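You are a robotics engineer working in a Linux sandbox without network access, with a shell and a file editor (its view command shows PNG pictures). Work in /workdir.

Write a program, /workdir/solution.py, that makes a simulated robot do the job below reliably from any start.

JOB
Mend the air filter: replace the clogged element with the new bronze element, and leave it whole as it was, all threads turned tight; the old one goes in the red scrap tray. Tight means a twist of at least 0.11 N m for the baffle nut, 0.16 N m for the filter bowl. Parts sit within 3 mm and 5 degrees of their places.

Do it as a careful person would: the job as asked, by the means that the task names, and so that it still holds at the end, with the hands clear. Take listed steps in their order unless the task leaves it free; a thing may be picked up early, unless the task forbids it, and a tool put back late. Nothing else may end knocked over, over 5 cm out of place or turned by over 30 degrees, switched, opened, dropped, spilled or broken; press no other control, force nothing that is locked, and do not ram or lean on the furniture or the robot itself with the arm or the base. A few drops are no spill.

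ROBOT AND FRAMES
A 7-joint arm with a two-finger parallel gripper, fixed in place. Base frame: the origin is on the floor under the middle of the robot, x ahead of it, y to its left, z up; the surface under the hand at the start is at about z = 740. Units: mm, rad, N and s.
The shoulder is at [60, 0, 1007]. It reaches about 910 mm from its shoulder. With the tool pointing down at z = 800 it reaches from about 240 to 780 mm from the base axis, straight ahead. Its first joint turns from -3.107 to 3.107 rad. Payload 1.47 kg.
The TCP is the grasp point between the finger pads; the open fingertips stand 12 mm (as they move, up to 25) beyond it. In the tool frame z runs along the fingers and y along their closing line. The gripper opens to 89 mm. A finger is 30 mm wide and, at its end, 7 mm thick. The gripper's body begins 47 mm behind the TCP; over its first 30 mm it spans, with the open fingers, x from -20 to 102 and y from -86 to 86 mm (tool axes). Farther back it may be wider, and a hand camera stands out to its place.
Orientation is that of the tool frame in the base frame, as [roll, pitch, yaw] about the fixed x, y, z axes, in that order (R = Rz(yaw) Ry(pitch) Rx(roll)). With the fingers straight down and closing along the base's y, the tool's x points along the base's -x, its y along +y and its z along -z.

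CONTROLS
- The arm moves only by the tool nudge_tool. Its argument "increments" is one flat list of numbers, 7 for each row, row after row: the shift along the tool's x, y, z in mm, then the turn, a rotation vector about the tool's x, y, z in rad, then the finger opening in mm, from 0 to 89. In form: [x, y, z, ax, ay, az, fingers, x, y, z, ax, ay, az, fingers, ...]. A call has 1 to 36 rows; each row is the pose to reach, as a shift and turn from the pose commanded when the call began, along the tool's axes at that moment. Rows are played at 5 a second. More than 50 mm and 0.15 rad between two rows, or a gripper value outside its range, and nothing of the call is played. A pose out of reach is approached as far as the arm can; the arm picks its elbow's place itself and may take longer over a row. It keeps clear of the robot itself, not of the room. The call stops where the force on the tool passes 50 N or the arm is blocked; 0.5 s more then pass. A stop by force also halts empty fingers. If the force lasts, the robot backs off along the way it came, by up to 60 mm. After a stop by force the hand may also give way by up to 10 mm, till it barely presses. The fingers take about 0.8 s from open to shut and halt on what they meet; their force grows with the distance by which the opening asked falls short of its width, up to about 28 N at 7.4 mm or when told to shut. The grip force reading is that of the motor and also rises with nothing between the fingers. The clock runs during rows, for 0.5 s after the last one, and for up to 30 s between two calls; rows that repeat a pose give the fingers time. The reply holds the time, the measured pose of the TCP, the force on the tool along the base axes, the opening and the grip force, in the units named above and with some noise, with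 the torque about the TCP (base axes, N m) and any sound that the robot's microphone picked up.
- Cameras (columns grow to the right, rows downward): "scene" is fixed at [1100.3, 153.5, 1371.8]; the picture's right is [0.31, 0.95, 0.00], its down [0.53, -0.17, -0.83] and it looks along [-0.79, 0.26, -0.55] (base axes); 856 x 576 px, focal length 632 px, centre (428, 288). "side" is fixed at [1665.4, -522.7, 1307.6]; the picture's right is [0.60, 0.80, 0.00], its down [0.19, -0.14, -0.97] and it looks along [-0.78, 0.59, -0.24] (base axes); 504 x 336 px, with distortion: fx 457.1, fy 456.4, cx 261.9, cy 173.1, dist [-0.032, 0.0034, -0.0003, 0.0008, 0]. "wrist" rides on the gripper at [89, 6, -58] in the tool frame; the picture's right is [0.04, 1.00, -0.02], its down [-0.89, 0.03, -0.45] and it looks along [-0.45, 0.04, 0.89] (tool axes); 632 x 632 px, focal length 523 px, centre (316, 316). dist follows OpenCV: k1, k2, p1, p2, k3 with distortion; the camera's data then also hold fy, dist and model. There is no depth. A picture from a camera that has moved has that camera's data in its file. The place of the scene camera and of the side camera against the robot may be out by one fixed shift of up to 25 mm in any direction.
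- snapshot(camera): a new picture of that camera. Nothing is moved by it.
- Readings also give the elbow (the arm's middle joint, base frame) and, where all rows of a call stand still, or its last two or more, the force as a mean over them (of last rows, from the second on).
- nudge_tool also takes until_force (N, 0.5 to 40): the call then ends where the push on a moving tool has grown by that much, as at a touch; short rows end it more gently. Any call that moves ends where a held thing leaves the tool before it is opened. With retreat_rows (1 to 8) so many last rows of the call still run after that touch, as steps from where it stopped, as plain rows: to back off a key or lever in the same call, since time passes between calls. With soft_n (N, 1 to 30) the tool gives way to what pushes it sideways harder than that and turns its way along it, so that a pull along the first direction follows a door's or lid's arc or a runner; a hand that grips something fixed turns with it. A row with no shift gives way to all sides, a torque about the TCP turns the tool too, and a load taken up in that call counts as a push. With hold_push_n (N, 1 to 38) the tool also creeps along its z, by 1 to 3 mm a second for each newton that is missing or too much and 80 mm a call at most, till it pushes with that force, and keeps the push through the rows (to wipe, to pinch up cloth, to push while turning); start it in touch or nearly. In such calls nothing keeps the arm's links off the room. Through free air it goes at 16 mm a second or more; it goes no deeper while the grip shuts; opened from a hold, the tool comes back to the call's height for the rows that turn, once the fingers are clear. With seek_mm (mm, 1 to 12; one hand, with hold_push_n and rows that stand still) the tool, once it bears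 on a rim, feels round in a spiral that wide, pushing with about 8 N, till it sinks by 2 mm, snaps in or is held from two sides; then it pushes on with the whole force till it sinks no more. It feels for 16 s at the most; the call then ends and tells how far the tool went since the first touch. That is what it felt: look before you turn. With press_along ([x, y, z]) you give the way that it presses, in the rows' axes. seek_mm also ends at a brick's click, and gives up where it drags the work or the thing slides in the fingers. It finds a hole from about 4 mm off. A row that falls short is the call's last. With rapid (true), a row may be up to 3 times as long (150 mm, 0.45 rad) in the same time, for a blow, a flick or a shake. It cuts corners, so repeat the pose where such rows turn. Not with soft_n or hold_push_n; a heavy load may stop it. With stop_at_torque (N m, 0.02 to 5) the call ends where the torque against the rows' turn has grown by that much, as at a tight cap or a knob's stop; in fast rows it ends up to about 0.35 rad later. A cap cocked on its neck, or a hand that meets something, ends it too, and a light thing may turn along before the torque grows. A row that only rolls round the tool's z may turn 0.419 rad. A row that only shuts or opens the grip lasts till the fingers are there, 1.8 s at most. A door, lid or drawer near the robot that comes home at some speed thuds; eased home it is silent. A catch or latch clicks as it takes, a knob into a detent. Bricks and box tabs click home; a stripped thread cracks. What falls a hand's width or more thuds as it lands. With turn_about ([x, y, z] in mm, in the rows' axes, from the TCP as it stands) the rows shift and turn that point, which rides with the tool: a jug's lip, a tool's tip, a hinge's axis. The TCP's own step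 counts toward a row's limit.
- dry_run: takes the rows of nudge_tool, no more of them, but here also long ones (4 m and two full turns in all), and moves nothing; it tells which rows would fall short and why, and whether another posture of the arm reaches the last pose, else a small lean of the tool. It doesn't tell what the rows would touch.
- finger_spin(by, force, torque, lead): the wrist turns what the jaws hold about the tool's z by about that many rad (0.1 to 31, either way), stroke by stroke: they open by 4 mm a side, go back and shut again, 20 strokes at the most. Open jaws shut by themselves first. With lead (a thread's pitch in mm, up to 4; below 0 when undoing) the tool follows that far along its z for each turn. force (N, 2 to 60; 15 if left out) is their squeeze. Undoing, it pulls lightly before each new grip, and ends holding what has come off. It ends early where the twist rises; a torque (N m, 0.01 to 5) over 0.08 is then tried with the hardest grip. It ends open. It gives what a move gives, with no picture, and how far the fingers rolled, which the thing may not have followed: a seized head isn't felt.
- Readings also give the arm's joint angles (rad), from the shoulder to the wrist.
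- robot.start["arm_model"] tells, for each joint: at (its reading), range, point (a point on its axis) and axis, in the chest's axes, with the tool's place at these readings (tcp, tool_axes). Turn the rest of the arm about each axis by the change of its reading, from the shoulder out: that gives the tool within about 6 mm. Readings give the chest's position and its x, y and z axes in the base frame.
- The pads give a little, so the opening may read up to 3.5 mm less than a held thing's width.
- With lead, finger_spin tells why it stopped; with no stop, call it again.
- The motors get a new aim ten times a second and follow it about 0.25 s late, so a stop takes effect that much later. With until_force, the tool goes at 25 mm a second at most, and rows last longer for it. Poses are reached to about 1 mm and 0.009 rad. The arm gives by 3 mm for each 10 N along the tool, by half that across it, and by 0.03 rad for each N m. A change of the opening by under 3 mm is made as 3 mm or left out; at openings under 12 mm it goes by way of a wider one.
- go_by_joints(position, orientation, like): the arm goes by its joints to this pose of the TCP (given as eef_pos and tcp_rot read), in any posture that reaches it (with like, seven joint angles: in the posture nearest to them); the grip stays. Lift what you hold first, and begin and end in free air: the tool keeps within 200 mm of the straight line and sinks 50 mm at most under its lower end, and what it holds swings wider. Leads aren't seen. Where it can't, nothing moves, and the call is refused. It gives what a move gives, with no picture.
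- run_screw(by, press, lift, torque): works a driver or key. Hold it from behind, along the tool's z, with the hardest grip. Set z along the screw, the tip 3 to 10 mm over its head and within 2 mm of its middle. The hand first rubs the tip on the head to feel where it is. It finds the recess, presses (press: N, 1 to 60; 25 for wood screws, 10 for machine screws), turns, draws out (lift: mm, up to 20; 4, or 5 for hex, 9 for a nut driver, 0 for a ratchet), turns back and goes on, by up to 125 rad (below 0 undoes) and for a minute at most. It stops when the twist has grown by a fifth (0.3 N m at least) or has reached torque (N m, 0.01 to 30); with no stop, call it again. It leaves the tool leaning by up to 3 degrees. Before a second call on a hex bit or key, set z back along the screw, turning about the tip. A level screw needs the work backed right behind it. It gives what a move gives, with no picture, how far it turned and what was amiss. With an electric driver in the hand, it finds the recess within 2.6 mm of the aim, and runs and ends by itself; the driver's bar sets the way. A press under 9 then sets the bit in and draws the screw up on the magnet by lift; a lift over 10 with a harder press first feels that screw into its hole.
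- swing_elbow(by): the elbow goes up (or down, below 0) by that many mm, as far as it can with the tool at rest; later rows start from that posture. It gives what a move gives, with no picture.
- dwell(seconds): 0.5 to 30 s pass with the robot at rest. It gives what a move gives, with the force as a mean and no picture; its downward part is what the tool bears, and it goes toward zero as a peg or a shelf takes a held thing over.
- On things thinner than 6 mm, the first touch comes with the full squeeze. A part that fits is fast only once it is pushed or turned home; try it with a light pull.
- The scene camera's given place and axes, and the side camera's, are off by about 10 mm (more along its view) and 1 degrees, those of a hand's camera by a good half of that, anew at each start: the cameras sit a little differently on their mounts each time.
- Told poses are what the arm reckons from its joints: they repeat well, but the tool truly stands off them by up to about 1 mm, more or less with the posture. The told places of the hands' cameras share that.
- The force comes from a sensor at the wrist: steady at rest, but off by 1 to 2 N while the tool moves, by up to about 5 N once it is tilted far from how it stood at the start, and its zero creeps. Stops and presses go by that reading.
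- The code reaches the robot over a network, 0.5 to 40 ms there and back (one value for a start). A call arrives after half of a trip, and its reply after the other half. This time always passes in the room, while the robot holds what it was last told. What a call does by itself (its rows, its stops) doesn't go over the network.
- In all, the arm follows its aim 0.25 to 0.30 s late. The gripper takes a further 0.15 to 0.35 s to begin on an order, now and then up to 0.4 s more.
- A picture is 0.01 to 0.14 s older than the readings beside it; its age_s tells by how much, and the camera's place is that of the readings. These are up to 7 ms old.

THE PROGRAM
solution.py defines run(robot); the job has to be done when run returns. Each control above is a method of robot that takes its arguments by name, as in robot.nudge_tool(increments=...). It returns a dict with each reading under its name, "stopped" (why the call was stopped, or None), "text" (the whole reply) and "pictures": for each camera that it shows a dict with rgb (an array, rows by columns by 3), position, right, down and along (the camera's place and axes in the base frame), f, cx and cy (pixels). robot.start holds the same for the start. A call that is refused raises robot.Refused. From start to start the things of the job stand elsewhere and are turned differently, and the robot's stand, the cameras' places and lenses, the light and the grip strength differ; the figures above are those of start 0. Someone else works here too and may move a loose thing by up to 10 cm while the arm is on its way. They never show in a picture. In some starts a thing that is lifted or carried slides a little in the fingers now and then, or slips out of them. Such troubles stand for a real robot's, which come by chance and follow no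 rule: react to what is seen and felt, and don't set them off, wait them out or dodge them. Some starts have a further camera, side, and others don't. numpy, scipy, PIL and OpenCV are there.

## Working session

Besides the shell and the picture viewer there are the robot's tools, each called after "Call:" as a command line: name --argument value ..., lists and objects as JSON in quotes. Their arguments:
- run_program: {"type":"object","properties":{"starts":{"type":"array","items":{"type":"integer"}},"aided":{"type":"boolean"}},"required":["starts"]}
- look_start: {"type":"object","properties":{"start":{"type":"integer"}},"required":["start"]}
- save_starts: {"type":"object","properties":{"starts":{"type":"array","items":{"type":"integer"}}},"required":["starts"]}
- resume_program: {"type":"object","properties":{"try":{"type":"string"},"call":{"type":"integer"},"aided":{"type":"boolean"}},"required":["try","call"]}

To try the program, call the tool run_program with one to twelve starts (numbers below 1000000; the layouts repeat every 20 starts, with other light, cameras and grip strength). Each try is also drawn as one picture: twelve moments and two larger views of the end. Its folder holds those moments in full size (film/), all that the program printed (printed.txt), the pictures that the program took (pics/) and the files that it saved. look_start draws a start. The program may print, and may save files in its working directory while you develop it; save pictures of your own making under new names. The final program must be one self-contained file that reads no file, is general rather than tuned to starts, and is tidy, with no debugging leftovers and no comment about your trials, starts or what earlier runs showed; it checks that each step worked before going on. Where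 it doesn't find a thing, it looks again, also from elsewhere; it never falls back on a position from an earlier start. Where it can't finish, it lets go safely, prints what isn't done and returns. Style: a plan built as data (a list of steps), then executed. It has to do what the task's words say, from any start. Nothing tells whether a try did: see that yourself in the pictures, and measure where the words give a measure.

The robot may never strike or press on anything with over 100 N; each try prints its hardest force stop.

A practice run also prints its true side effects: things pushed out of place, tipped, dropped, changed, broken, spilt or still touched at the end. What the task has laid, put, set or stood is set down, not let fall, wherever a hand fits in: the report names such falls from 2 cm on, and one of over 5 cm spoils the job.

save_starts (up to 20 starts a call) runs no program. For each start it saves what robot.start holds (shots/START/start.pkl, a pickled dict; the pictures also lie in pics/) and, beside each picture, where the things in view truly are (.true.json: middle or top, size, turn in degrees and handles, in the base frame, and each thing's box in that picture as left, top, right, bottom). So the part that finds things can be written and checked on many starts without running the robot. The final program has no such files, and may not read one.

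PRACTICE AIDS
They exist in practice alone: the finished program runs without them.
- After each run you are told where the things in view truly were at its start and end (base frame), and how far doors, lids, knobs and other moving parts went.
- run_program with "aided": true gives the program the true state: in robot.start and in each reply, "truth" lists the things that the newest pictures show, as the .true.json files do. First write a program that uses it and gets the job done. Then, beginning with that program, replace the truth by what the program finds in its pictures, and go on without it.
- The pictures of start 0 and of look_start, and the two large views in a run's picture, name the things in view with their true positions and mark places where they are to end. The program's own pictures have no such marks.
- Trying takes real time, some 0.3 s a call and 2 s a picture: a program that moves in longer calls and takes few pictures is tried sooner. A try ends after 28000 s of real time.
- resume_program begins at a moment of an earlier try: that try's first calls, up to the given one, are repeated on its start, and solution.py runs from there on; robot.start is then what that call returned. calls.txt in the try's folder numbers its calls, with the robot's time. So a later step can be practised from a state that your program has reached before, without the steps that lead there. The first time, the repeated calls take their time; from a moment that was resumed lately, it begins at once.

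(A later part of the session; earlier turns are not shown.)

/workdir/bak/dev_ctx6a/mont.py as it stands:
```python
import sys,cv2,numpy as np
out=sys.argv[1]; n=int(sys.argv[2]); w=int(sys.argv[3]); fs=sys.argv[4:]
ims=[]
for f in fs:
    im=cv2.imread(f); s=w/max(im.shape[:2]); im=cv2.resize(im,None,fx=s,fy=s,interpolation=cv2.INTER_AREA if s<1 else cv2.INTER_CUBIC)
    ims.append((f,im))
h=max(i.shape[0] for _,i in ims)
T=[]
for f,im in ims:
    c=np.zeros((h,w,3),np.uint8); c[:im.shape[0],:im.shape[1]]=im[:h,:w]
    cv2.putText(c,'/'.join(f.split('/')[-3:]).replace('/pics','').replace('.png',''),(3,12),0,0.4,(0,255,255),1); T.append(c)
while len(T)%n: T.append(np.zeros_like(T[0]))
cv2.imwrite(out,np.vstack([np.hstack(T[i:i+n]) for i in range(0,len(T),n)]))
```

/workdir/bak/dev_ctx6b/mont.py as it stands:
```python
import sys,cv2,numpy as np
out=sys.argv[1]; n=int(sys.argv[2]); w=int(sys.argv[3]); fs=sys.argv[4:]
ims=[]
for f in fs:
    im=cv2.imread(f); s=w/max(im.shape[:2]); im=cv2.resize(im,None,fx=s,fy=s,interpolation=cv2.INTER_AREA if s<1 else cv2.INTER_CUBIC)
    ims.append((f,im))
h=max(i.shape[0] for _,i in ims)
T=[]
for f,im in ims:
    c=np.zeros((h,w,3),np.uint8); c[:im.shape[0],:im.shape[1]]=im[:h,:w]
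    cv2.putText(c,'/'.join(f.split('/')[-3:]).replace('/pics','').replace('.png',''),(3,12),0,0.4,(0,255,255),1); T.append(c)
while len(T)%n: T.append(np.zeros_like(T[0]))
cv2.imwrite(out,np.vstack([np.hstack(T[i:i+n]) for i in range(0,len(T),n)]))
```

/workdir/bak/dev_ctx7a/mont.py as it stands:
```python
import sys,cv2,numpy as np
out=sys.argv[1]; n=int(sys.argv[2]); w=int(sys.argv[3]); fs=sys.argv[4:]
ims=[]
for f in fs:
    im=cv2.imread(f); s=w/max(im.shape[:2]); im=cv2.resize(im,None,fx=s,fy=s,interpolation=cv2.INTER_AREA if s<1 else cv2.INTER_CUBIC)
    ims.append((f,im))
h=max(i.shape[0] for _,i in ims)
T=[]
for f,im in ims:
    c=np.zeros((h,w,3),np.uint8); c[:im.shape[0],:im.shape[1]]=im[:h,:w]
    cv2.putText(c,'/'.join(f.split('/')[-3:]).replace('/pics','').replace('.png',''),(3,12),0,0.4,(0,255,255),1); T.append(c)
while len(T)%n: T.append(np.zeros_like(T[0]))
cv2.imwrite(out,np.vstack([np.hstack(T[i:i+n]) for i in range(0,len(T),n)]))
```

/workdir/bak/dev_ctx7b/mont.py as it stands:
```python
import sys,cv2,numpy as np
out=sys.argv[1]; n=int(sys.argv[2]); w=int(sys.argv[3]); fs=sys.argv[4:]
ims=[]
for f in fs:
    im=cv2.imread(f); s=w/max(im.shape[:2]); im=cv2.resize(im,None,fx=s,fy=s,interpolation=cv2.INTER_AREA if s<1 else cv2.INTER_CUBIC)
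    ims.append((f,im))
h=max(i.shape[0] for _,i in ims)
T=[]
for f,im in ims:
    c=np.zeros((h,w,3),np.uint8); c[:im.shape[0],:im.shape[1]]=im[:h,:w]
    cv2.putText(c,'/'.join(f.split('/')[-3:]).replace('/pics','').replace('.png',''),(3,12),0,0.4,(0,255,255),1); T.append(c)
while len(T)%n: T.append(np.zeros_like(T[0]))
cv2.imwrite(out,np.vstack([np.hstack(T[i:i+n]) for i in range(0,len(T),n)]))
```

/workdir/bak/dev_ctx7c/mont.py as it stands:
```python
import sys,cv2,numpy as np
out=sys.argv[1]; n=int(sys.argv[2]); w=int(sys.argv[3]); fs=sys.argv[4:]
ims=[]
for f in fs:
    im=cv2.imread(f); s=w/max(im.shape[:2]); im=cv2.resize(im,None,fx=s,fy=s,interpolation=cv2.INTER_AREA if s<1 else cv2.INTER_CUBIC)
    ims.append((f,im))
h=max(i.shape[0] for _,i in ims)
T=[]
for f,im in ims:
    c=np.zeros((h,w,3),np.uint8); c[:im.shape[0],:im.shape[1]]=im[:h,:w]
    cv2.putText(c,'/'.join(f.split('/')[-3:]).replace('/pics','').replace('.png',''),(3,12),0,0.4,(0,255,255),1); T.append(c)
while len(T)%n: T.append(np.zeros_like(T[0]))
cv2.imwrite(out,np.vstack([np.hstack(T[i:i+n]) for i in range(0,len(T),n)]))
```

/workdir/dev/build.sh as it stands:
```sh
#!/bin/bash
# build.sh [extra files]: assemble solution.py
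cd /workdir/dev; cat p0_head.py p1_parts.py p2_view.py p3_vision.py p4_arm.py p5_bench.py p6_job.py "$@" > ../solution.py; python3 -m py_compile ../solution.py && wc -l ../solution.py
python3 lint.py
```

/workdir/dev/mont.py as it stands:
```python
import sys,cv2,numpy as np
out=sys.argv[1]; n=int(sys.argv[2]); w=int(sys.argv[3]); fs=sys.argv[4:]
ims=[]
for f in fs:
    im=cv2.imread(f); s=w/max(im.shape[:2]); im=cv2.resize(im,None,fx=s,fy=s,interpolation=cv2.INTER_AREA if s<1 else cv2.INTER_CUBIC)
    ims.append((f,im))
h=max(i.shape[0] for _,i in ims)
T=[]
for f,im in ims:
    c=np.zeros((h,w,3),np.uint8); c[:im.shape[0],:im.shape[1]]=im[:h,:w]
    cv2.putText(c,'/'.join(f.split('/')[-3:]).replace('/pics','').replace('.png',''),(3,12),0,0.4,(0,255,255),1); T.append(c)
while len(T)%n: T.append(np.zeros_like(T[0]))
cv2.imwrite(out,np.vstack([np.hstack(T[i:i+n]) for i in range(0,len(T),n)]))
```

```bash
cd /workdir && dev/build.sh && mkdir -p bak/dev_ctx8a && cp dev/p*.py bak/dev_ctx8a/ && cp solution.py bak/solution_ctx8a.py && grep -n -i "truth\|debug\|open(\|pickle\|trial\|start [0-9]\|TODO" solution.py; cat dev/p2_view.py dev/p3_vision.py
```

```text
1358 ../solution.py


class View:
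    """A picture and its camera, corrected by the mount's error (shift, turn)."""

    def __init__(self, picture, mount=np.zeros(6)):
        self.picture = picture
        self.rgb = np.asarray(picture["rgb"])
        self.f = picture["f"]
        self.centre = np.array([picture["cx"], picture["cy"]]) - 0.5
        axes = np.column_stack([picture[k] for k in ("right", "down", "along")])
        self.eye = np.asarray(picture["position"]) + axes @ mount[:3]
        self.axes = axes @ Rotation.from_rotvec(mount[3:]).as_matrix()

    def project(self, points):
        seen = (np.asarray(points) - self.eye) @ self.axes
        return self.centre + self.f * seen[..., :2] / np.maximum(seen[..., 2:], 1.0)

    def on_plane(self, pixels, z):
        flat = (np.asarray(pixels, float) - self.centre) / self.f
        rays = np.concatenate([flat, np.ones_like(flat[..., :1])], -1) @ self.axes.T
        return self.eye + rays * (z - self.eye[2]) / np.minimum(rays[..., 2:], -0.05)

    def shows(self, pixels, margin=0):
        size = np.array(self.rgb.shape[1::-1])
        return ((pixels >= margin) & (pixels <= size - 1 - margin)).all(-1)

    def rectify(self, image, grid):
        """The image's values at the points of a grid, and where there are any."""
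        pixels = self.project(grid).astype(np.float32)
        values = cv2.remap(image, pixels[..., 0], pixels[..., 1], cv2.INTER_LINEAR)
        return values, self.shows(pixels, 2)


def level_grid(middle, z, reach, cell):
    steps = np.arange(-reach, reach + cell / 2, cell)
    x, y = np.meshgrid(middle[0] + steps, middle[1] + steps)
    return np.dstack([x, y, np.full_like(x, z)])


def texture_matches(views, middle, z, search):
    """Spots of the bench's wear that two views share: (view, view, pixels, pixels)."""
    grid, half = level_grid(middle, z, 280, 0.8), 24
    maps = []
    for view in views:
        red = np.log(view.rgb[..., 0].astype(np.float32) + 10)
        flat, valid = view.rectify(red, grid)
        smooth = cv2.GaussianBlur(flat, (0, 0), 7)
        detail = np.clip(cv2.GaussianBlur(flat, (0, 0), 1) - smooth, -0.15, 0.15)
        valid = cv2.erode(valid.astype(np.uint8), np.ones((2 * half + 9,) * 2, np.uint8))
        maps.append((detail, valid))
    matches, edge = [], half + search
    spots = range(edge, len(grid) - edge, 30)
    for i, j in itertools.combinations(range(len(views)), 2):
        (one, valid_one), (two, valid_two) = maps[i], maps[j]
        pairs = []
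        for r, c in itertools.product(spots, spots):
            if not (valid_one[r, c] and valid_two[r, c]):
                continue
            score = cv2.matchTemplate(two[r - edge:r + edge + 1, c - edge:c + edge + 1],
                                      one[r - half:r + half + 1, c - half:c + half + 1],
                                      cv2.TM_CCOEFF_NORMED)
            _, best, _, (u, v) = cv2.minMaxLoc(score)
            if best < 0.6 or not (0 < u < 2 * search and 0 < v < 2 * search):
                continue
            around = np.array([score[v, u - 1:u + 2], score[v - 1:v + 2, u]])
            bend = 2 * best - around[:, 0] - around[:, 2]
            if bend.min() > 0.02:
                shift = np.array([u, v]) - search + (around[:, 2] - around[:, 0]) / (2 * bend)
                pairs.append([grid[r, c], grid[r, c] + [*(0.8 * shift), 0]])
        if pairs:
            pairs = np.array(pairs)
            matches.append((i, j, views[i].project(pairs[:, 0]), views[j].project(pairs[:, 1])))
    return matches


def calibrate(pictures, middle):
    """The hand camera's mount error, the bench's height, and spots that surely lie on the bench.

    Upright views cannot tell a higher camera from a lower bench; a touch settles that later.
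    """
    spread = np.array([5, 5, 0.01, 0.01, 0.01, 15])
    level = View(pictures[0]).axes.T[:, :2]

    def unpack(x):
        x = x * spread
        return np.r_[level @ x[:2], x[2:5]], NOMINAL_BENCH + x[5]

    def gaps(x):
        mount, z = unpack(x)
        views = [View(p, mount) for p in pictures]
        return np.concatenate([views[j].project(views[i].on_plane(a, z)) - b
                               for i, j, a, b in matches])

    best = np.zeros(6)
    for search, scales in ((36, (20, 6, 2)), (6, (1, 0.6))):
        mount, z = unpack(best)
        matches = texture_matches([View(p, mount) for p in pictures], middle, z, search)
        require(matches, "the views of the bench have nothing in common")
        for scale in scales:
            best = least_squares(lambda x: np.r_[gaps(x).ravel(), 0.5 * x], best,
                                 loss="cauchy", f_scale=scale).x
    mount, z = unpack(best)
    spots = np.concatenate([View(pictures[i], mount).on_plane(a, z) for i, _, a, _ in matches])
    return mount, z, spots[np.linalg.norm(gaps(best), axis=1) < 1.5]


def ramp(values, none, full):
    return np.clip((values - none) / (full - none), 0, 1)


class Sight(View):
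    """A view with its edges, and with its colours judged against the bench's."""

    def __init__(self, picture, mount, bench_colour):
        super().__init__(picture, mount)
        rgb = cv2.GaussianBlur(self.rgb.astype(np.float32), (0, 0), 1.0)
        tone = np.log((rgb + 4) / (np.float32(bench_colour) + 4))
        light, red, blue = tone[..., 1], tone[..., 0] - tone[..., 1], tone[..., 2] - tone[..., 1]
        yellow = ramp(-blue - 0.6 * red, -0.05, 0.1)
        brass = yellow * ramp(blue, -0.28, -0.45)
        bench = ramp(abs(red), 0.2, 0.12) * ramp(abs(blue), 0.22, 0.14) * ramp(abs(light), 0.55, 0.4)
        self.colours = {
            "blue": ramp(blue - red, 0.22, 0.4) * ramp(blue, 0.06, 0.16),
            "brass": brass,
            "bronze": brass * ramp(red, 0.3, 0.42),
            "red": ramp(red, 0.45, 0.6) * (1 - yellow),
            "white": ramp(light, 0.22, 0.45) * ramp(blue, -0.42, -0.3)
            * ramp(red, 0.52, 0.42) * ramp(red, 0.04, 0.12),
            "dark": ramp(light, -0.3, -0.5) * ramp(red, 0.1, 0.2) * ramp(red, 0.75, 0.55) * (1 - brass),
            "paper": 0.65 * ramp(light, 0.15, 0.45) + 0.35 * (1 - bench),
            "bench": bench,
        }
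        dx, dy = (cv2.Sobel(tone, cv2.CV_32F, *d, scale=1 / 8) for d in ((1, 0), (0, 1)))
        self.slopes = np.dstack([(dx * dx).sum(2), (dx * dy).sum(2), (dy * dy).sum(2)])

    def colour_at(self, colour, points):
        return self.rectify(self.colours[colour], points)

    def edge_at(self, points, tangents):
        """How clearly an edge runs through each point along its tangent, from 0 to 1."""
        slopes, shown = self.rectify(self.slopes, points)
        xx, xy, yy = np.moveaxis(slopes, -1, 0)
        u, v = np.moveaxis(unit(self.project(points + tangents) - self.project(points)), -1, 0)
        lengthwise = np.maximum(xx * u * u + 2 * xy * u * v + yy * v * v, 0)
        step = np.maximum(np.sqrt(np.maximum(xx + yy - lengthwise, 0)) - np.sqrt(lengthwise), 0)
        return step / (step + 0.06), shown

    def blobs(self, colour, z, least, most):
        """Outlines of one colour, largest first, that cover least to most mm² at height z."""
        mask = cv2.morphologyEx((self.colours[colour] > 0.5).astype(np.uint8),
                                cv2.MORPH_OPEN, np.ones((2, 2), np.uint8))
        found = []
        for contour in cv2.findContours(mask, cv2.RETR_EXTERNAL, cv2.CHAIN_APPROX_SIMPLE)[0]:
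            pixels = cv2.convexHull(contour)[:, 0]
            area = cv2.contourArea(self.on_plane(pixels, z)[:, :2].astype(np.float32))
            if least < area < most:
                found.append((area, pixels))
        return [pixels for _, pixels in sorted(found, key=lambda b: -b[0])]


def mean_shown(values, shown, least=0.6):
    """The mean over each row's visible points; a row that is mostly hidden counts for less."""
    return (values * shown).sum(1) / np.maximum(shown.sum(1), least * shown.shape[1])


def likeness(part, sight, foot, axis):
    """How well the part's edges and colours match the sight, for each of many poses."""
    foot, axis = foot[:, None], axis[:, None]
    height = ((sight.eye - foot) * axis).sum(-1, keepdims=True)
    aside = sight.eye - foot - height * axis
    near = unit(aside)
    across = np.cross(axis, near)
    distance = np.linalg.norm(aside, axis=-1, keepdims=True)

    def spread(count, start=-1.0, stop=1.0):
        return np.linspace(start, stop, count)[None, :, None]

    def ring(radius, z, angles):
        cos, sin = np.cos(angles), np.sin(angles)
        return foot + axis * z + radius * (cos * near + sin * across), cos * across - sin * near

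    lines, tints = [], []
    for colour, radius, low, high, bore in part.pieces:
        flank = np.arccos(np.minimum(radius / distance, 0.95))
        along = spread(int((high - low) / (3 if colour else 5)) + 1, low + 1.5, high - 1.5)
        for side in (-flank, flank):
            points = ring(radius, along, side)[0]
            lines.append((points, np.broadcast_to(axis, points.shape)))
        if colour is None:
            continue
        front = np.where(height > (low + high) / 2, high, low)
        back = low + high - front
        covered = (colour == "blue") & (front == high)
        end_on = (abs(height - front) > 0.35 * distance) & ~covered
        arc = spread(int(np.clip(1.5 * radius, 10, 24)))
        rim = np.where(end_on, 3 * arc, flank * arc)
        lines += [ring(radius, back, flank * arc), ring(radius, front, rim)]
        skin = [ring(radius, low + (high - low) * k, 0.85 * flank * spread(7))[0] for k in (0.25, 0.75)]
        if bore:
            lines.append(ring(np.where(end_on, bore, radius), np.where(end_on, front, back), rim))
            face = np.where(end_on, front, 0.9 * front + 0.1 * back)
            skin.append(ring(np.where(end_on, (radius + bore) / 2, radius), face, rim)[0])
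        halo = [ring(radius + 4, spread(4, low, high), side)[0] for side in (-flank, flank)]
        halo.append(ring(radius + 2, back + 4 * np.sign(back - front), flank * spread(5))[0])
        inside, outside = (mean_shown(*sight.colour_at(colour, np.hstack(p))) for p in (skin, halo))
        tints.append(inside * (1 - outside))
    edges = mean_shown(*sight.edge_at(*(np.concatenate(c, 1) for c in zip(*lines))))
    return edges, np.average(tints, axis=0, weights=[2, 0.5, 0.5][:len(tints)])


def optimise(score, start, spread, count):
    """The best parameters within about the spread of the start, by a narrowing random search."""
    random = np.random.default_rng(0)
    spread = np.array(spread, float)
    tries = start + spread * random.uniform(-1, 1, (3 * count, len(spread)))
    for _ in range(9):
        best = tries[np.argsort(-score(tries))[:count // 25]]
        spread = spread * 0.55
        steps = 0.25 * spread * random.normal(size=(count // 2, len(spread)))
        mixes = best[random.integers(len(best), size=(3, count // 2))]
        tries = np.r_[best, mixes[0] + 0.4 * (mixes[1] - mixes[2]) + steps]
    return tries[np.argmax(score(tries))]


@dataclass
class Pose:
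    foot: np.ndarray
    axis: np.ndarray
    score: float = 0.0
    plausible: bool = False   # enough of it shows where it is expected
    convincing: bool = False  # both its edges and its colour show

    @property
    def tilt(self):
        return math.acos(np.clip(self.axis[2], -1, 1))

    @property
    def bearing(self):
        return math.atan2(self.axis[1], self.axis[0])


def score_of(pose):
    return pose.score


def best_of(poses):
    """The convincing poses, best first."""
    return sorted((pose for pose in poses if pose.convincing), key=score_of, reverse=True)


def fit(part, sights, guess, shift, rise=0, turn=0, tip=0):
    """The pose that matches the sights best, within about so much of a guess."""
    def poses(rows):
        tilt = guess.tilt + rows[:, 4:]
        axis = heading(guess.bearing + rows[:, 3]) * np.sin(tilt) + UP * np.cos(tilt)
        return part.middle(guess) + rows[:, :3] - axis * part.pieces[0][3] / 2, axis

    def match(rows):
        return np.mean([likeness(part, sight, *poses(rows)) for sight in sights], axis=0)

    best = optimise(lambda rows: [1, 0.4] @ match(rows), 0, [shift, shift, rise, turn, tip],
                    count=2500 if tip else 700)[None]
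    (foot,), (axis,) = poses(best)
    edges, tint = match(best)[:, 0]
    score = edges + 0.4 * tint
    return Pose(foot, axis, score, score > 0.88 * part.crisp, edges > part.crisp and tint > 0.2)


def fit_standing(part, sights, point, shift, rise=0):
    return fit(part, sights, Pose(point, UP), shift, rise)


def fit_lying(part, sights, point, shift, rise=0, tip=0):
    """The pose of a part on its side, with the middle of its first piece about over the point."""
    guess = Pose(point + [-part.pieces[0][3] / 2, 0, part.radius], unit(np.array([1, 0, -part.taper])))
    return fit(part, sights, guess, shift, rise, math.pi, tip)


RESTING = (fit_standing, fit_lying)


def leaflet_face(origin, x, width, slope):
    """Points on the leaning leaflet, for each row x of: its facing, distance and side shift."""
    width, slope = (g.reshape(1, -1, 1) for g in np.meshgrid(width, slope))
    back = heading(x[:, :1])
    return (origin + back * (x[:, 1:2, None] + 0.45 * slope) + UP * 0.89 * np.maximum(slope, 0)
            + np.cross(back, UP) * (x[:, 2:, None] + width))


def fit_leaflet(sights, origin):
    """Points all over the leaflet that stands behind the origin; none if it isn't there."""
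    def share(colour, x, width, slope):
        points = leaflet_face(origin, x, width, slope)
        values, shown = zip(*(sight.colour_at(colour, points) for sight in sights))
        return mean_shown(np.hstack(values), np.hstack(shown), least=0.25)

    def score(x):
        width, slope = np.linspace(-200, 200, 9), [8, 40, 90]
        sides = share("paper", x, [-200, 200], slope) - share("paper", x, [-225, 225], slope)
        return share("paper", x, width, slope) * share("bench", x, width, [-12, -50]) + 0.3 * sides

    best = optimise(score, np.array([azimuth(origin), 200, 0]), [1.3, 160, 320], count=2000)[None]
    points = leaflet_face(origin, best, np.linspace(-215, 215, 30), np.linspace(0, 300, 21))[0]
    return points if score(best)[0] > 0.5 else points[:0]


def fit_housing(sights, origin):
    """Points on the tops of the filter's plate, ports, body and stud, turned as its brass ports show."""
    def slab(angle, half_length, half_width, z):
        x, y = np.meshgrid(*(np.linspace(-h, h, h // 4 + 2) for h in (half_length, half_width)))
        points = np.c_[x.ravel(), y.ravel(), np.full(x.size, z)]
        return origin + Rotation.from_euler("z", angle).apply(points)

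    angles = np.linspace(0, math.pi, 90)
    ports = np.array([slab(angle, 54, 8, 30) for angle in angles])
    brass = sum(np.prod(sight.colour_at("brass", ports), axis=0).sum(1) for sight in sights)
    sizes = (75, 45, 8), (56, 9, 38), (31, 31, 48), (20, 20, 58), (4, 4, 112)
    return np.concatenate([slab(angles[np.argmax(brass)], *size) for size in sizes])
```

Call:
run_program --starts '[512,513,514,515,516,517,518,519,520,521,522,523]' --aided false

```text
start 512: the program ran to its end; ended at 939 s after 320 calls; force stops 0; side effects: none; picture: runs/069_start512/film.png
truly, at the start (base frame, mm): bronze element middle [541.0, 429.0, 752.0], turned 148.0 degrees; baffle nut middle [301.0, 619.0, 838.0], turned -53.0 degrees; filter bowl middle [301.0, 619.0, 832.0], turned -53.0 degrees; clogged element middle [301.0, 619.0, 810.0], turned -53.0 degrees; red scrap tray top [314.0, 450.0, 735.0], turned 26.0 degrees
truly, at the end (base frame, mm): bronze element middle [301.0, 620.0, 810.0], turned -46.0 degrees; baffle nut middle [301.0, 619.0, 838.0], turned 7.0 degrees; filter bowl middle [301.0, 619.0, 832.0], turned 35.0 degrees; clogged element middle [315.0, 448.0, 756.0], turned -37.0 degrees; red scrap tray top [314.0, 450.0, 735.0], turned 26.0 degrees; scrap tray middle [314.0, 450.0, 746.0], turned 26.0 degrees; filter leaflet middle [515.0, 717.0, 864.0], turned -53.0 degrees
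The filter is mended.

start 513: the program ran to its end; ended at 890 s after 297 calls; force stops 0; side effects: none; picture: runs/069_start513/film.png
truly, at the start (base frame, mm): bronze element middle [258.0, 408.0, 752.0], turned -63.0 degrees; baffle nut middle [24.0, 504.0, 838.0], turned 6.0 degrees; filter bowl middle [24.0, 504.0, 833.0], turned 161.0 degrees; clogged element middle [24.0, 504.0, 810.0], turned 6.0 degrees; red scrap tray top [183.0, 547.0, 735.0], turned 127.0 degrees
truly, at the end (base frame, mm): bronze element middle [24.0, 504.0, 810.0], turned -113.0 degrees; baffle nut middle [24.0, 504.0, 838.0], turned 72.0 degrees; filter bowl middle [24.0, 504.0, 832.0], turned 69.0 degrees; clogged element middle [183.0, 545.0, 756.0], turned -10.0 degrees; red scrap tray top [183.0, 547.0, 735.0], turned 127.0 degrees; scrap tray middle [183.0, 547.0, 746.0], turned 127.0 degrees; filter leaflet middle [38.0, 816.0, 864.0], turned -4.0 degrees
The filter is mended.

start 514: the program ran to its end; ended at 860 s after 308 calls; force stops 0; side effects: none; picture: runs/069_start514/film.png
truly, at the start (base frame, mm): bronze element middle [259.0, 451.0, 758.0], turned -33.0 degrees; baffle nut middle [32.0, 465.0, 845.0], turned -57.0 degrees; filter bowl middle [32.0, 465.0, 838.0], turned 7.0 degrees; clogged element middle [32.0, 465.0, 816.0], turned 7.0 degrees; red scrap tray top [179.0, 526.0, 741.0], turned -160.0 degrees
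truly, at the end (base frame, mm): bronze element middle [33.0, 465.0, 816.0], turned -19.0 degrees; baffle nut middle [32.0, 465.0, 844.0], turned -172.0 degrees; filter bowl middle [32.0, 465.0, 839.0], turned -85.0 degrees; clogged element middle [180.0, 524.0, 762.0], turned -9.0 degrees; red scrap tray top [179.0, 526.0, 741.0], turned -160.0 degrees; scrap tray middle [179.0, 526.0, 752.0], turned -160.0 degrees; filter leaflet middle [-14.0, 773.0, 870.0], turned -1.0 degrees
The filter is mended.

start 515: the program ran to its end; ended at 1009 s after 338 calls; force stops 0; side effects: none; picture: runs/069_start515/film.png
truly, at the start (base frame, mm): bronze element middle [325.0, 548.0, 755.0], turned 4.0 degrees; baffle nut middle [146.0, 520.0, 841.0], turned 2.0 degrees; filter bowl middle [146.0, 520.0, 837.0], turned -172.0 degrees; clogged element middle [146.0, 520.0, 813.0], turned 2.0 degrees; red scrap tray top [349.0, 453.0, 738.0], turned -169.0 degrees
truly, at the end (base frame, mm): bronze element middle [146.0, 521.0, 813.0], turned -26.0 degrees; baffle nut middle [146.0, 520.0, 841.0], turned 74.0 degrees; filter bowl middle [146.0, 520.0, 836.0], turned 94.0 degrees; clogged element middle [349.0, 453.0, 759.0], turned -10.0 degrees; red scrap tray top [349.0, 453.0, 738.0], turned -169.0 degrees; scrap tray middle [349.0, 453.0, 749.0], turned -169.0 degrees; filter leaflet middle [155.0, 747.0, 867.0], turned 17.0 degrees
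The filter is mended.

start 516: the program ran to its end; ended at 891 s after 345 calls; force stops 0; side effects: none; picture: runs/069_start516/film.png
truly, at the start (base frame, mm): bronze element middle [506.0, 467.0, 764.0], turned -21.0 degrees; baffle nut middle [111.0, 465.0, 852.0], turned 151.0 degrees; filter bowl middle [111.0, 465.0, 846.0], turned -95.0 degrees; clogged element middle [111.0, 465.0, 822.0], turned -1.0 degrees; red scrap tray top [359.0, 541.0, 747.0], turned -106.0 degrees; scrap tray middle [359.0, 541.0, 758.0], turned -106.0 degrees
truly, at the end (base frame, mm): bronze element middle [110.0, 466.0, 822.0], turned -102.0 degrees; baffle nut middle [111.0, 465.0, 850.0], turned -135.0 degrees; filter bowl middle [111.0, 465.0, 844.0], turned 154.0 degrees; clogged element middle [359.0, 541.0, 768.0], turned 0.0 degrees; red scrap tray top [359.0, 541.0, 747.0], turned -106.0 degrees; scrap tray middle [359.0, 541.0, 758.0], turned -106.0 degrees; filter leaflet middle [189.0, 778.0, 876.0], turned -3.0 degrees; yellow hose plug middle [756.0, 653.0, 751.0], turned 49.0 degrees
Trying to seat the bronze element: the bronze element isn't where it was.
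The filter is mended.

start 517: the program ran to its end; ended at 862 s after 313 calls; force stops 0; side effects: none; picture: runs/069_start517/film.png
truly, at the start (base frame, mm): bronze element middle [161.0, 364.0, 767.0], turned 115.0 degrees; baffle nut middle [100.0, 472.0, 853.0], turned 96.0 degrees; filter bowl middle [100.0, 472.0, 848.0], turned 101.0 degrees; clogged element middle [100.0, 472.0, 825.0], turned 7.0 degrees; red scrap tray top [253.0, 431.0, 750.0], turned 100.0 degrees; scrap tray middle [253.0, 431.0, 761.0], turned 100.0 degrees
truly, at the end (base frame, mm): bronze element middle [100.0, 472.0, 825.0], turned 142.0 degrees; baffle nut middle [100.0, 472.0, 853.0], turned 172.0 degrees; filter bowl middle [100.0, 472.0, 847.0], turned -37.0 degrees; clogged element middle [254.0, 431.0, 771.0], turned -35.0 degrees; red scrap tray top [253.0, 431.0, 750.0], turned 100.0 degrees; scrap tray middle [253.0, 431.0, 761.0], turned 100.0 degrees; filter leaflet middle [288.0, 749.0, 878.0], turned 8.0 degrees
The filter is mended.

start 518: the program ran to its end; ended at 933 s after 339 calls; force stops 0; side effects: none; picture: runs/069_start518/film.png
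truly, at the start (base frame, mm): bronze element middle [375.0, 338.0, 759.0], turned 174.0 degrees; baffle nut middle [67.0, 458.0, 845.0], turned 5.0 degrees; filter bowl middle [67.0, 458.0, 840.0], turned 74.0 degrees; clogged element middle [67.0, 458.0, 817.0], turned 5.0 degrees; red scrap tray top [230.0, 440.0, 742.0], turned -7.0 degrees; filter leaflet middle [65.0, 675.0, 871.0], turned 11.0 degrees; scrap tray middle [230.0, 440.0, 753.0], turned -7.0 degrees
truly, at the end (base frame, mm): bronze element middle [68.0, 459.0, 817.0], turned -121.0 degrees; baffle nut middle [67.0, 458.0, 845.0], turned 127.0 degrees; filter bowl middle [67.0, 458.0, 839.0], turned -20.0 degrees; clogged element middle [229.0, 438.0, 763.0], turned -4.0 degrees; red scrap tray top [230.0, 440.0, 742.0], turned -7.0 degrees; scrap tray middle [230.0, 440.0, 753.0], turned -7.0 degrees; filter leaflet middle [65.0, 675.0, 871.0], turned 11.0 degrees
The filter is mended.

start 519: the program ran to its end; ended at 869 s after 313 calls; force stops 0; side effects: none; picture: runs/069_start519/film.png
truly, at the start (base frame, mm): bronze element middle [564.0, 391.0, 756.0], turned 51.0 degrees; baffle nut middle [178.0, 461.0, 844.0], turned -3.0 degrees; filter bowl middle [178.0, 461.0, 837.0], turned -12.0 degrees; clogged element middle [178.0, 461.0, 814.0], turned -12.0 degrees; red scrap tray top [431.0, 490.0, 739.0], turned -117.0 degrees
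truly, at the end (base frame, mm): bronze element middle [178.0, 461.0, 814.0], turned 91.0 degrees; baffle nut middle [178.0, 461.0, 842.0], turned -105.0 degrees; filter bowl middle [178.0, 461.0, 837.0], turned -107.0 degrees; clogged element middle [431.0, 490.0, 760.0], turned -23.0 degrees; red scrap tray top [431.0, 490.0, 739.0], turned -117.0 degrees; scrap tray middle [431.0, 490.0, 750.0], turned -117.0 degrees; filter leaflet middle [425.0, 756.0, 868.0], turned -12.0 degrees; yellow hose plug middle [822.0, 461.0, 743.0], turned 85.0 degrees
The filter is mended.

start 520: the program ran to its end; ended at 1083 s after 454 calls; force stops 0; side effects: none; picture: runs/069_start520/film.png
truly, at the start (base frame, mm): bronze element middle [691.0, 326.0, 761.0], turned -160.0 degrees; baffle nut middle [323.0, 412.0, 848.0], turned -100.0 degrees; filter bowl middle [323.0, 412.0, 843.0], turned -110.0 degrees; clogged element middle [323.0, 412.0, 819.0], turned -11.0 degrees; red scrap tray top [520.0, 391.0, 744.0], turned 157.0 degrees
truly, at the end (base frame, mm): bronze element middle [323.0, 413.0, 819.0], turned -129.0 degrees; baffle nut middle [323.0, 412.0, 847.0], turned 147.0 degrees; filter bowl middle [323.0, 412.0, 841.0], turned -19.0 degrees; clogged element middle [521.0, 389.0, 765.0], turned -28.0 degrees; red scrap tray top [520.0, 391.0, 744.0], turned 157.0 degrees; scrap tray middle [520.0, 391.0, 755.0], turned 157.0 degrees; filter leaflet middle [491.0, 687.0, 873.0], turned 1.0 degrees
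The filter is mended.

start 521: the program ran to its end; ended at 943 s after 404 calls; force stops 0; side effects: none; picture: runs/069_start521/film.png
truly, at the start (base frame, mm): bronze element middle [260.0, 496.0, 766.0], turned 6.0 degrees; baffle nut middle [108.0, 443.0, 855.0], turned -107.0 degrees; filter bowl middle [108.0, 443.0, 847.0], turned -3.0 degrees; clogged element middle [108.0, 443.0, 824.0], turned -3.0 degrees; red scrap tray top [313.0, 372.0, 749.0], turned -91.0 degrees
truly, at the end (base frame, mm): bronze element middle [109.0, 444.0, 824.0], turned 77.0 degrees; baffle nut middle [108.0, 443.0, 852.0], turned -14.0 degrees; filter bowl middle [108.0, 443.0, 847.0], turned -97.0 degrees; clogged element middle [314.0, 372.0, 770.0], turned -34.0 degrees; red scrap tray top [313.0, 372.0, 749.0], turned -91.0 degrees; scrap tray middle [313.0, 372.0, 760.0], turned -91.0 degrees; filter leaflet middle [344.0, 734.0, 878.0], turned -14.0 degrees
Trying to put the clogged element in the scrap tray: the arm stopped: stopped in row 12: the held thing left the tool; the commanded pose is now the measured one.
Trying to seat the bronze element: the bronze element doesn't go on.
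The filter is mended.

start 522: the program ran to its end; ended at 959 s after 355 calls; force stops 0; side effects: none; picture: runs/069_start522/film.png
truly, at the start (base frame, mm): bronze element middle [550.0, 323.0, 760.0], turned -51.0 degrees; baffle nut middle [252.0, 475.0, 846.0], turned -10.0 degrees; filter bowl middle [252.0, 475.0, 841.0], turned 75.0 degrees; clogged element middle [252.0, 475.0, 818.0], turned -10.0 degrees; red scrap tray top [420.0, 438.0, 743.0], turned -135.0 degrees
truly, at the end (base frame, mm): bronze element middle [252.0, 476.0, 818.0], turned 57.0 degrees; baffle nut middle [252.0, 475.0, 846.0], turned 60.0 degrees; filter bowl middle [252.0, 475.0, 841.0], turned -19.0 degrees; clogged element middle [420.0, 438.0, 764.0], turned -27.0 degrees; red scrap tray top [420.0, 438.0, 743.0], turned -135.0 degrees; scrap tray middle [420.0, 438.0, 754.0], turned -135.0 degrees; filter leaflet middle [329.0, 756.0, 872.0], turned -22.0 degrees
Trying to seat the bronze element: the bronze element has moved.
The filter is mended.

start 523: the program ran to its end; ended at 945 s after 370 calls; force stops 0; side effects: none; picture: runs/069_start523/film.png
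truly, at the start (base frame, mm): bronze element middle [23.0, 556.0, 765.0], turned 81.0 degrees; baffle nut middle [-11.0, 471.0, 851.0], turned 15.0 degrees; filter bowl middle [-11.0, 471.0, 846.0], turned -80.0 degrees; clogged element middle [-11.0, 471.0, 823.0], turned 15.0 degrees; red scrap tray top [226.0, 494.0, 748.0], turned 96.0 degrees; scrap tray middle [226.0, 494.0, 759.0], turned 96.0 degrees; filter leaflet middle [-69.0, 734.0, 876.0], turned 25.0 degrees
truly, at the end (base frame, mm): bronze element middle [-11.0, 472.0, 823.0], turned 109.0 degrees; baffle nut middle [-11.0, 471.0, 851.0], turned 85.0 degrees; filter bowl middle [-11.0, 471.0, 845.0], turned -157.0 degrees; clogged element middle [226.0, 494.0, 769.0], turned -22.0 degrees; red scrap tray top [226.0, 494.0, 748.0], turned 96.0 degrees; scrap tray middle [226.0, 494.0, 759.0], turned 96.0 degrees; filter leaflet middle [-69.0, 734.0, 876.0], turned 25.0 degrees
The filter is mended.
```

View /workdir/runs/069_start521/film.png

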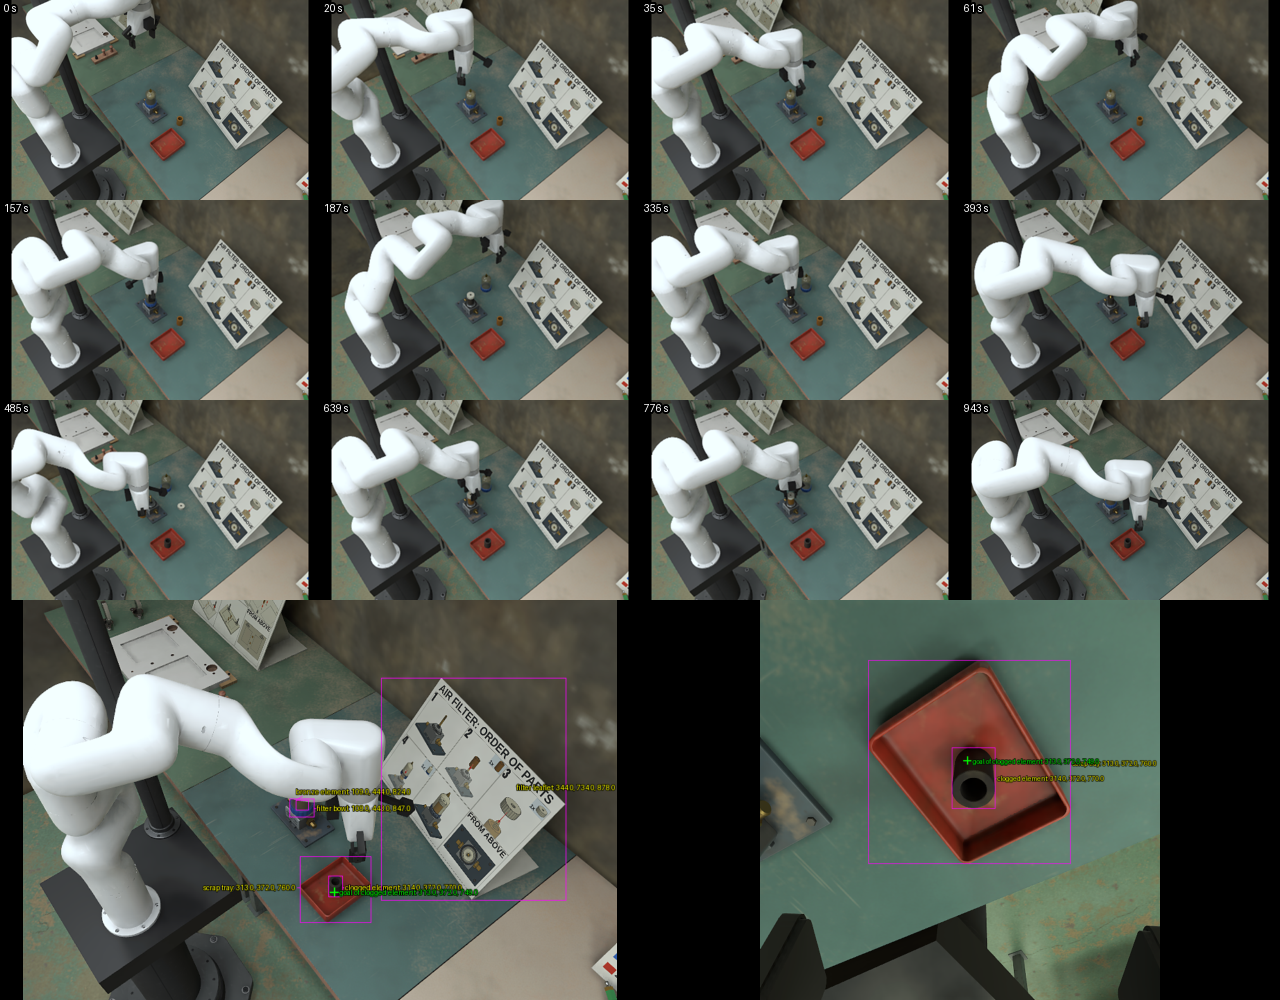

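```bash
cd /workdir; cmp solution.py bak/solution_ctx8a.py && echo same; ls runs/069_start521 runs/069_start521/pics | head -130 | tr '\n' ' '; cat runs/069_start521/printed.txt
```

```text
same
runs/069_start521: calls.txt film film.png pics printed.txt solution.py  runs/069_start521/pics: 000_scene.json 000_scene.png 000_side.json 000_side.png 000_wrist.json 000_wrist.png 001_scene.json 001_scene.png 004_wrist.json 004_wrist.png 008_wrist.json 008_wrist.png 014_wrist.json 014_wrist.png 018_wrist.json 018_wrist.png 023_wrist.json 023_wrist.png 028_wrist.json 028_wrist.png 033_wrist.json 033_wrist.png 039_wrist.json 039_wrist.png 055_wrist.json 055_wrist.png 084_wrist.json 084_wrist.png 096_wrist.json 096_wrist.png 100_wrist.json 100_wrist.png 126_wrist.json 126_wrist.png 136_wrist.json 136_wrist.png 141_wrist.json 141_wrist.png 145_wrist.json 145_wrist.png 151_wrist.json 151_wrist.png 155_wrist.json 155_wrist.png 165_wrist.json 165_wrist.png 169_wrist.json 169_wrist.png 174_wrist.json 174_wrist.png 178_wrist.json 178_wrist.png 187_wrist.json 187_wrist.png 197_wrist.json 197_wrist.png 201_wrist.json 201_wrist.png 205_wrist.json 205_wrist.png 211_wrist.json 211_wrist.png 217_wrist.json 217_wrist.png 226_wrist.json 226_wrist.png 229_wrist.json 229_wrist.png 239_wrist.json 239_wrist.png 251_wrist.json 251_wrist.png 257_wrist.json 257_wrist.png 261_wrist.json 261_wrist.png 271_wrist.json 271_wrist.png 283_wrist.json 283_wrist.png 287_wrist.json 287_wrist.png 291_wrist.json 291_wrist.png 296_wrist.json 296_wrist.png 301_wrist.json 301_wrist.png 309_wrist.json 309_wrist.png 375_wrist.json 375_wrist.png 381_wrist.json 381_wrist.png 386_wrist.json 386_wrist.png 392_wrist.json 392_wrist.png 399_wrist.json 399_wrist.png 407_wrist.json 407_wrist.png 427_wrist.json 427_wrist.png 431_wrist.json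 431_wrist.png 437_wrist.json 437_wrist.png 442_wrist.json 442_wrist.png Trying to put the clogged element in the scrap tray: the arm stopped: stopped in row 12: the held thing left the tool; the commanded pose is now the measured one.
Trying to seat the bronze element: the bronze element doesn't go on.
The filter is mended.
```

```bash
cd /workdir && P=runs/069_start521/pics; python3 dev/mont.py /workdir/m521.png 4 400 $P/151_wrist.png $P/155_wrist.png $P/165_wrist.png $P/211_wrist.png $P/217_wrist.png $P/226_wrist.png $P/229_wrist.png $P/239_wrist.png; sed -n 175,215p runs/069_start521/calls.txt | tr '\n' ';'
```

```text
175 438.2 s snapshot;176 440.8 s nudge_tool;177 441.7 s swing_elbow;178 442.6 s nudge_tool;179 442.6 s snapshot;180 443.4 s dry_run;181 444.8 s nudge_tool;182 445.6 s swing_elbow;183 447.1 s nudge_tool;184 448.0 s nudge_tool;185 448.0 s snapshot;186 449.2 s nudge_tool;187 450.1 s nudge_tool;188 451.0 s nudge_tool;189 454.0 s nudge_tool;190 454.9 s nudge_tool;191 454.9 s snapshot;192 456.4 s nudge_tool;193 458.1 s nudge_tool;194 458.2 s dry_run;195 459.7 s nudge_tool;196 461.6 s nudge_tool;197 462.4 s swing_elbow;198 463.4 s nudge_tool;199 463.4 s snapshot;200 465.1 s nudge_tool;201 466.7 s nudge_tool;202 466.7 s snapshot;203 476.5 s nudge_tool;204 480.9 s nudge_tool;205 481.2 s dry_run;206 482.1 s nudge_tool;207 483.8 s nudge_tool;208 484.6 s swing_elbow;209 485.6 s nudge_tool;210 486.5 s nudge_tool;211 486.5 s snapshot;212 492.8 s nudge_tool;213 497.0 s nudge_tool;214 498.1 s nudge_tool;215 499.8 s nudge_tool;
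```

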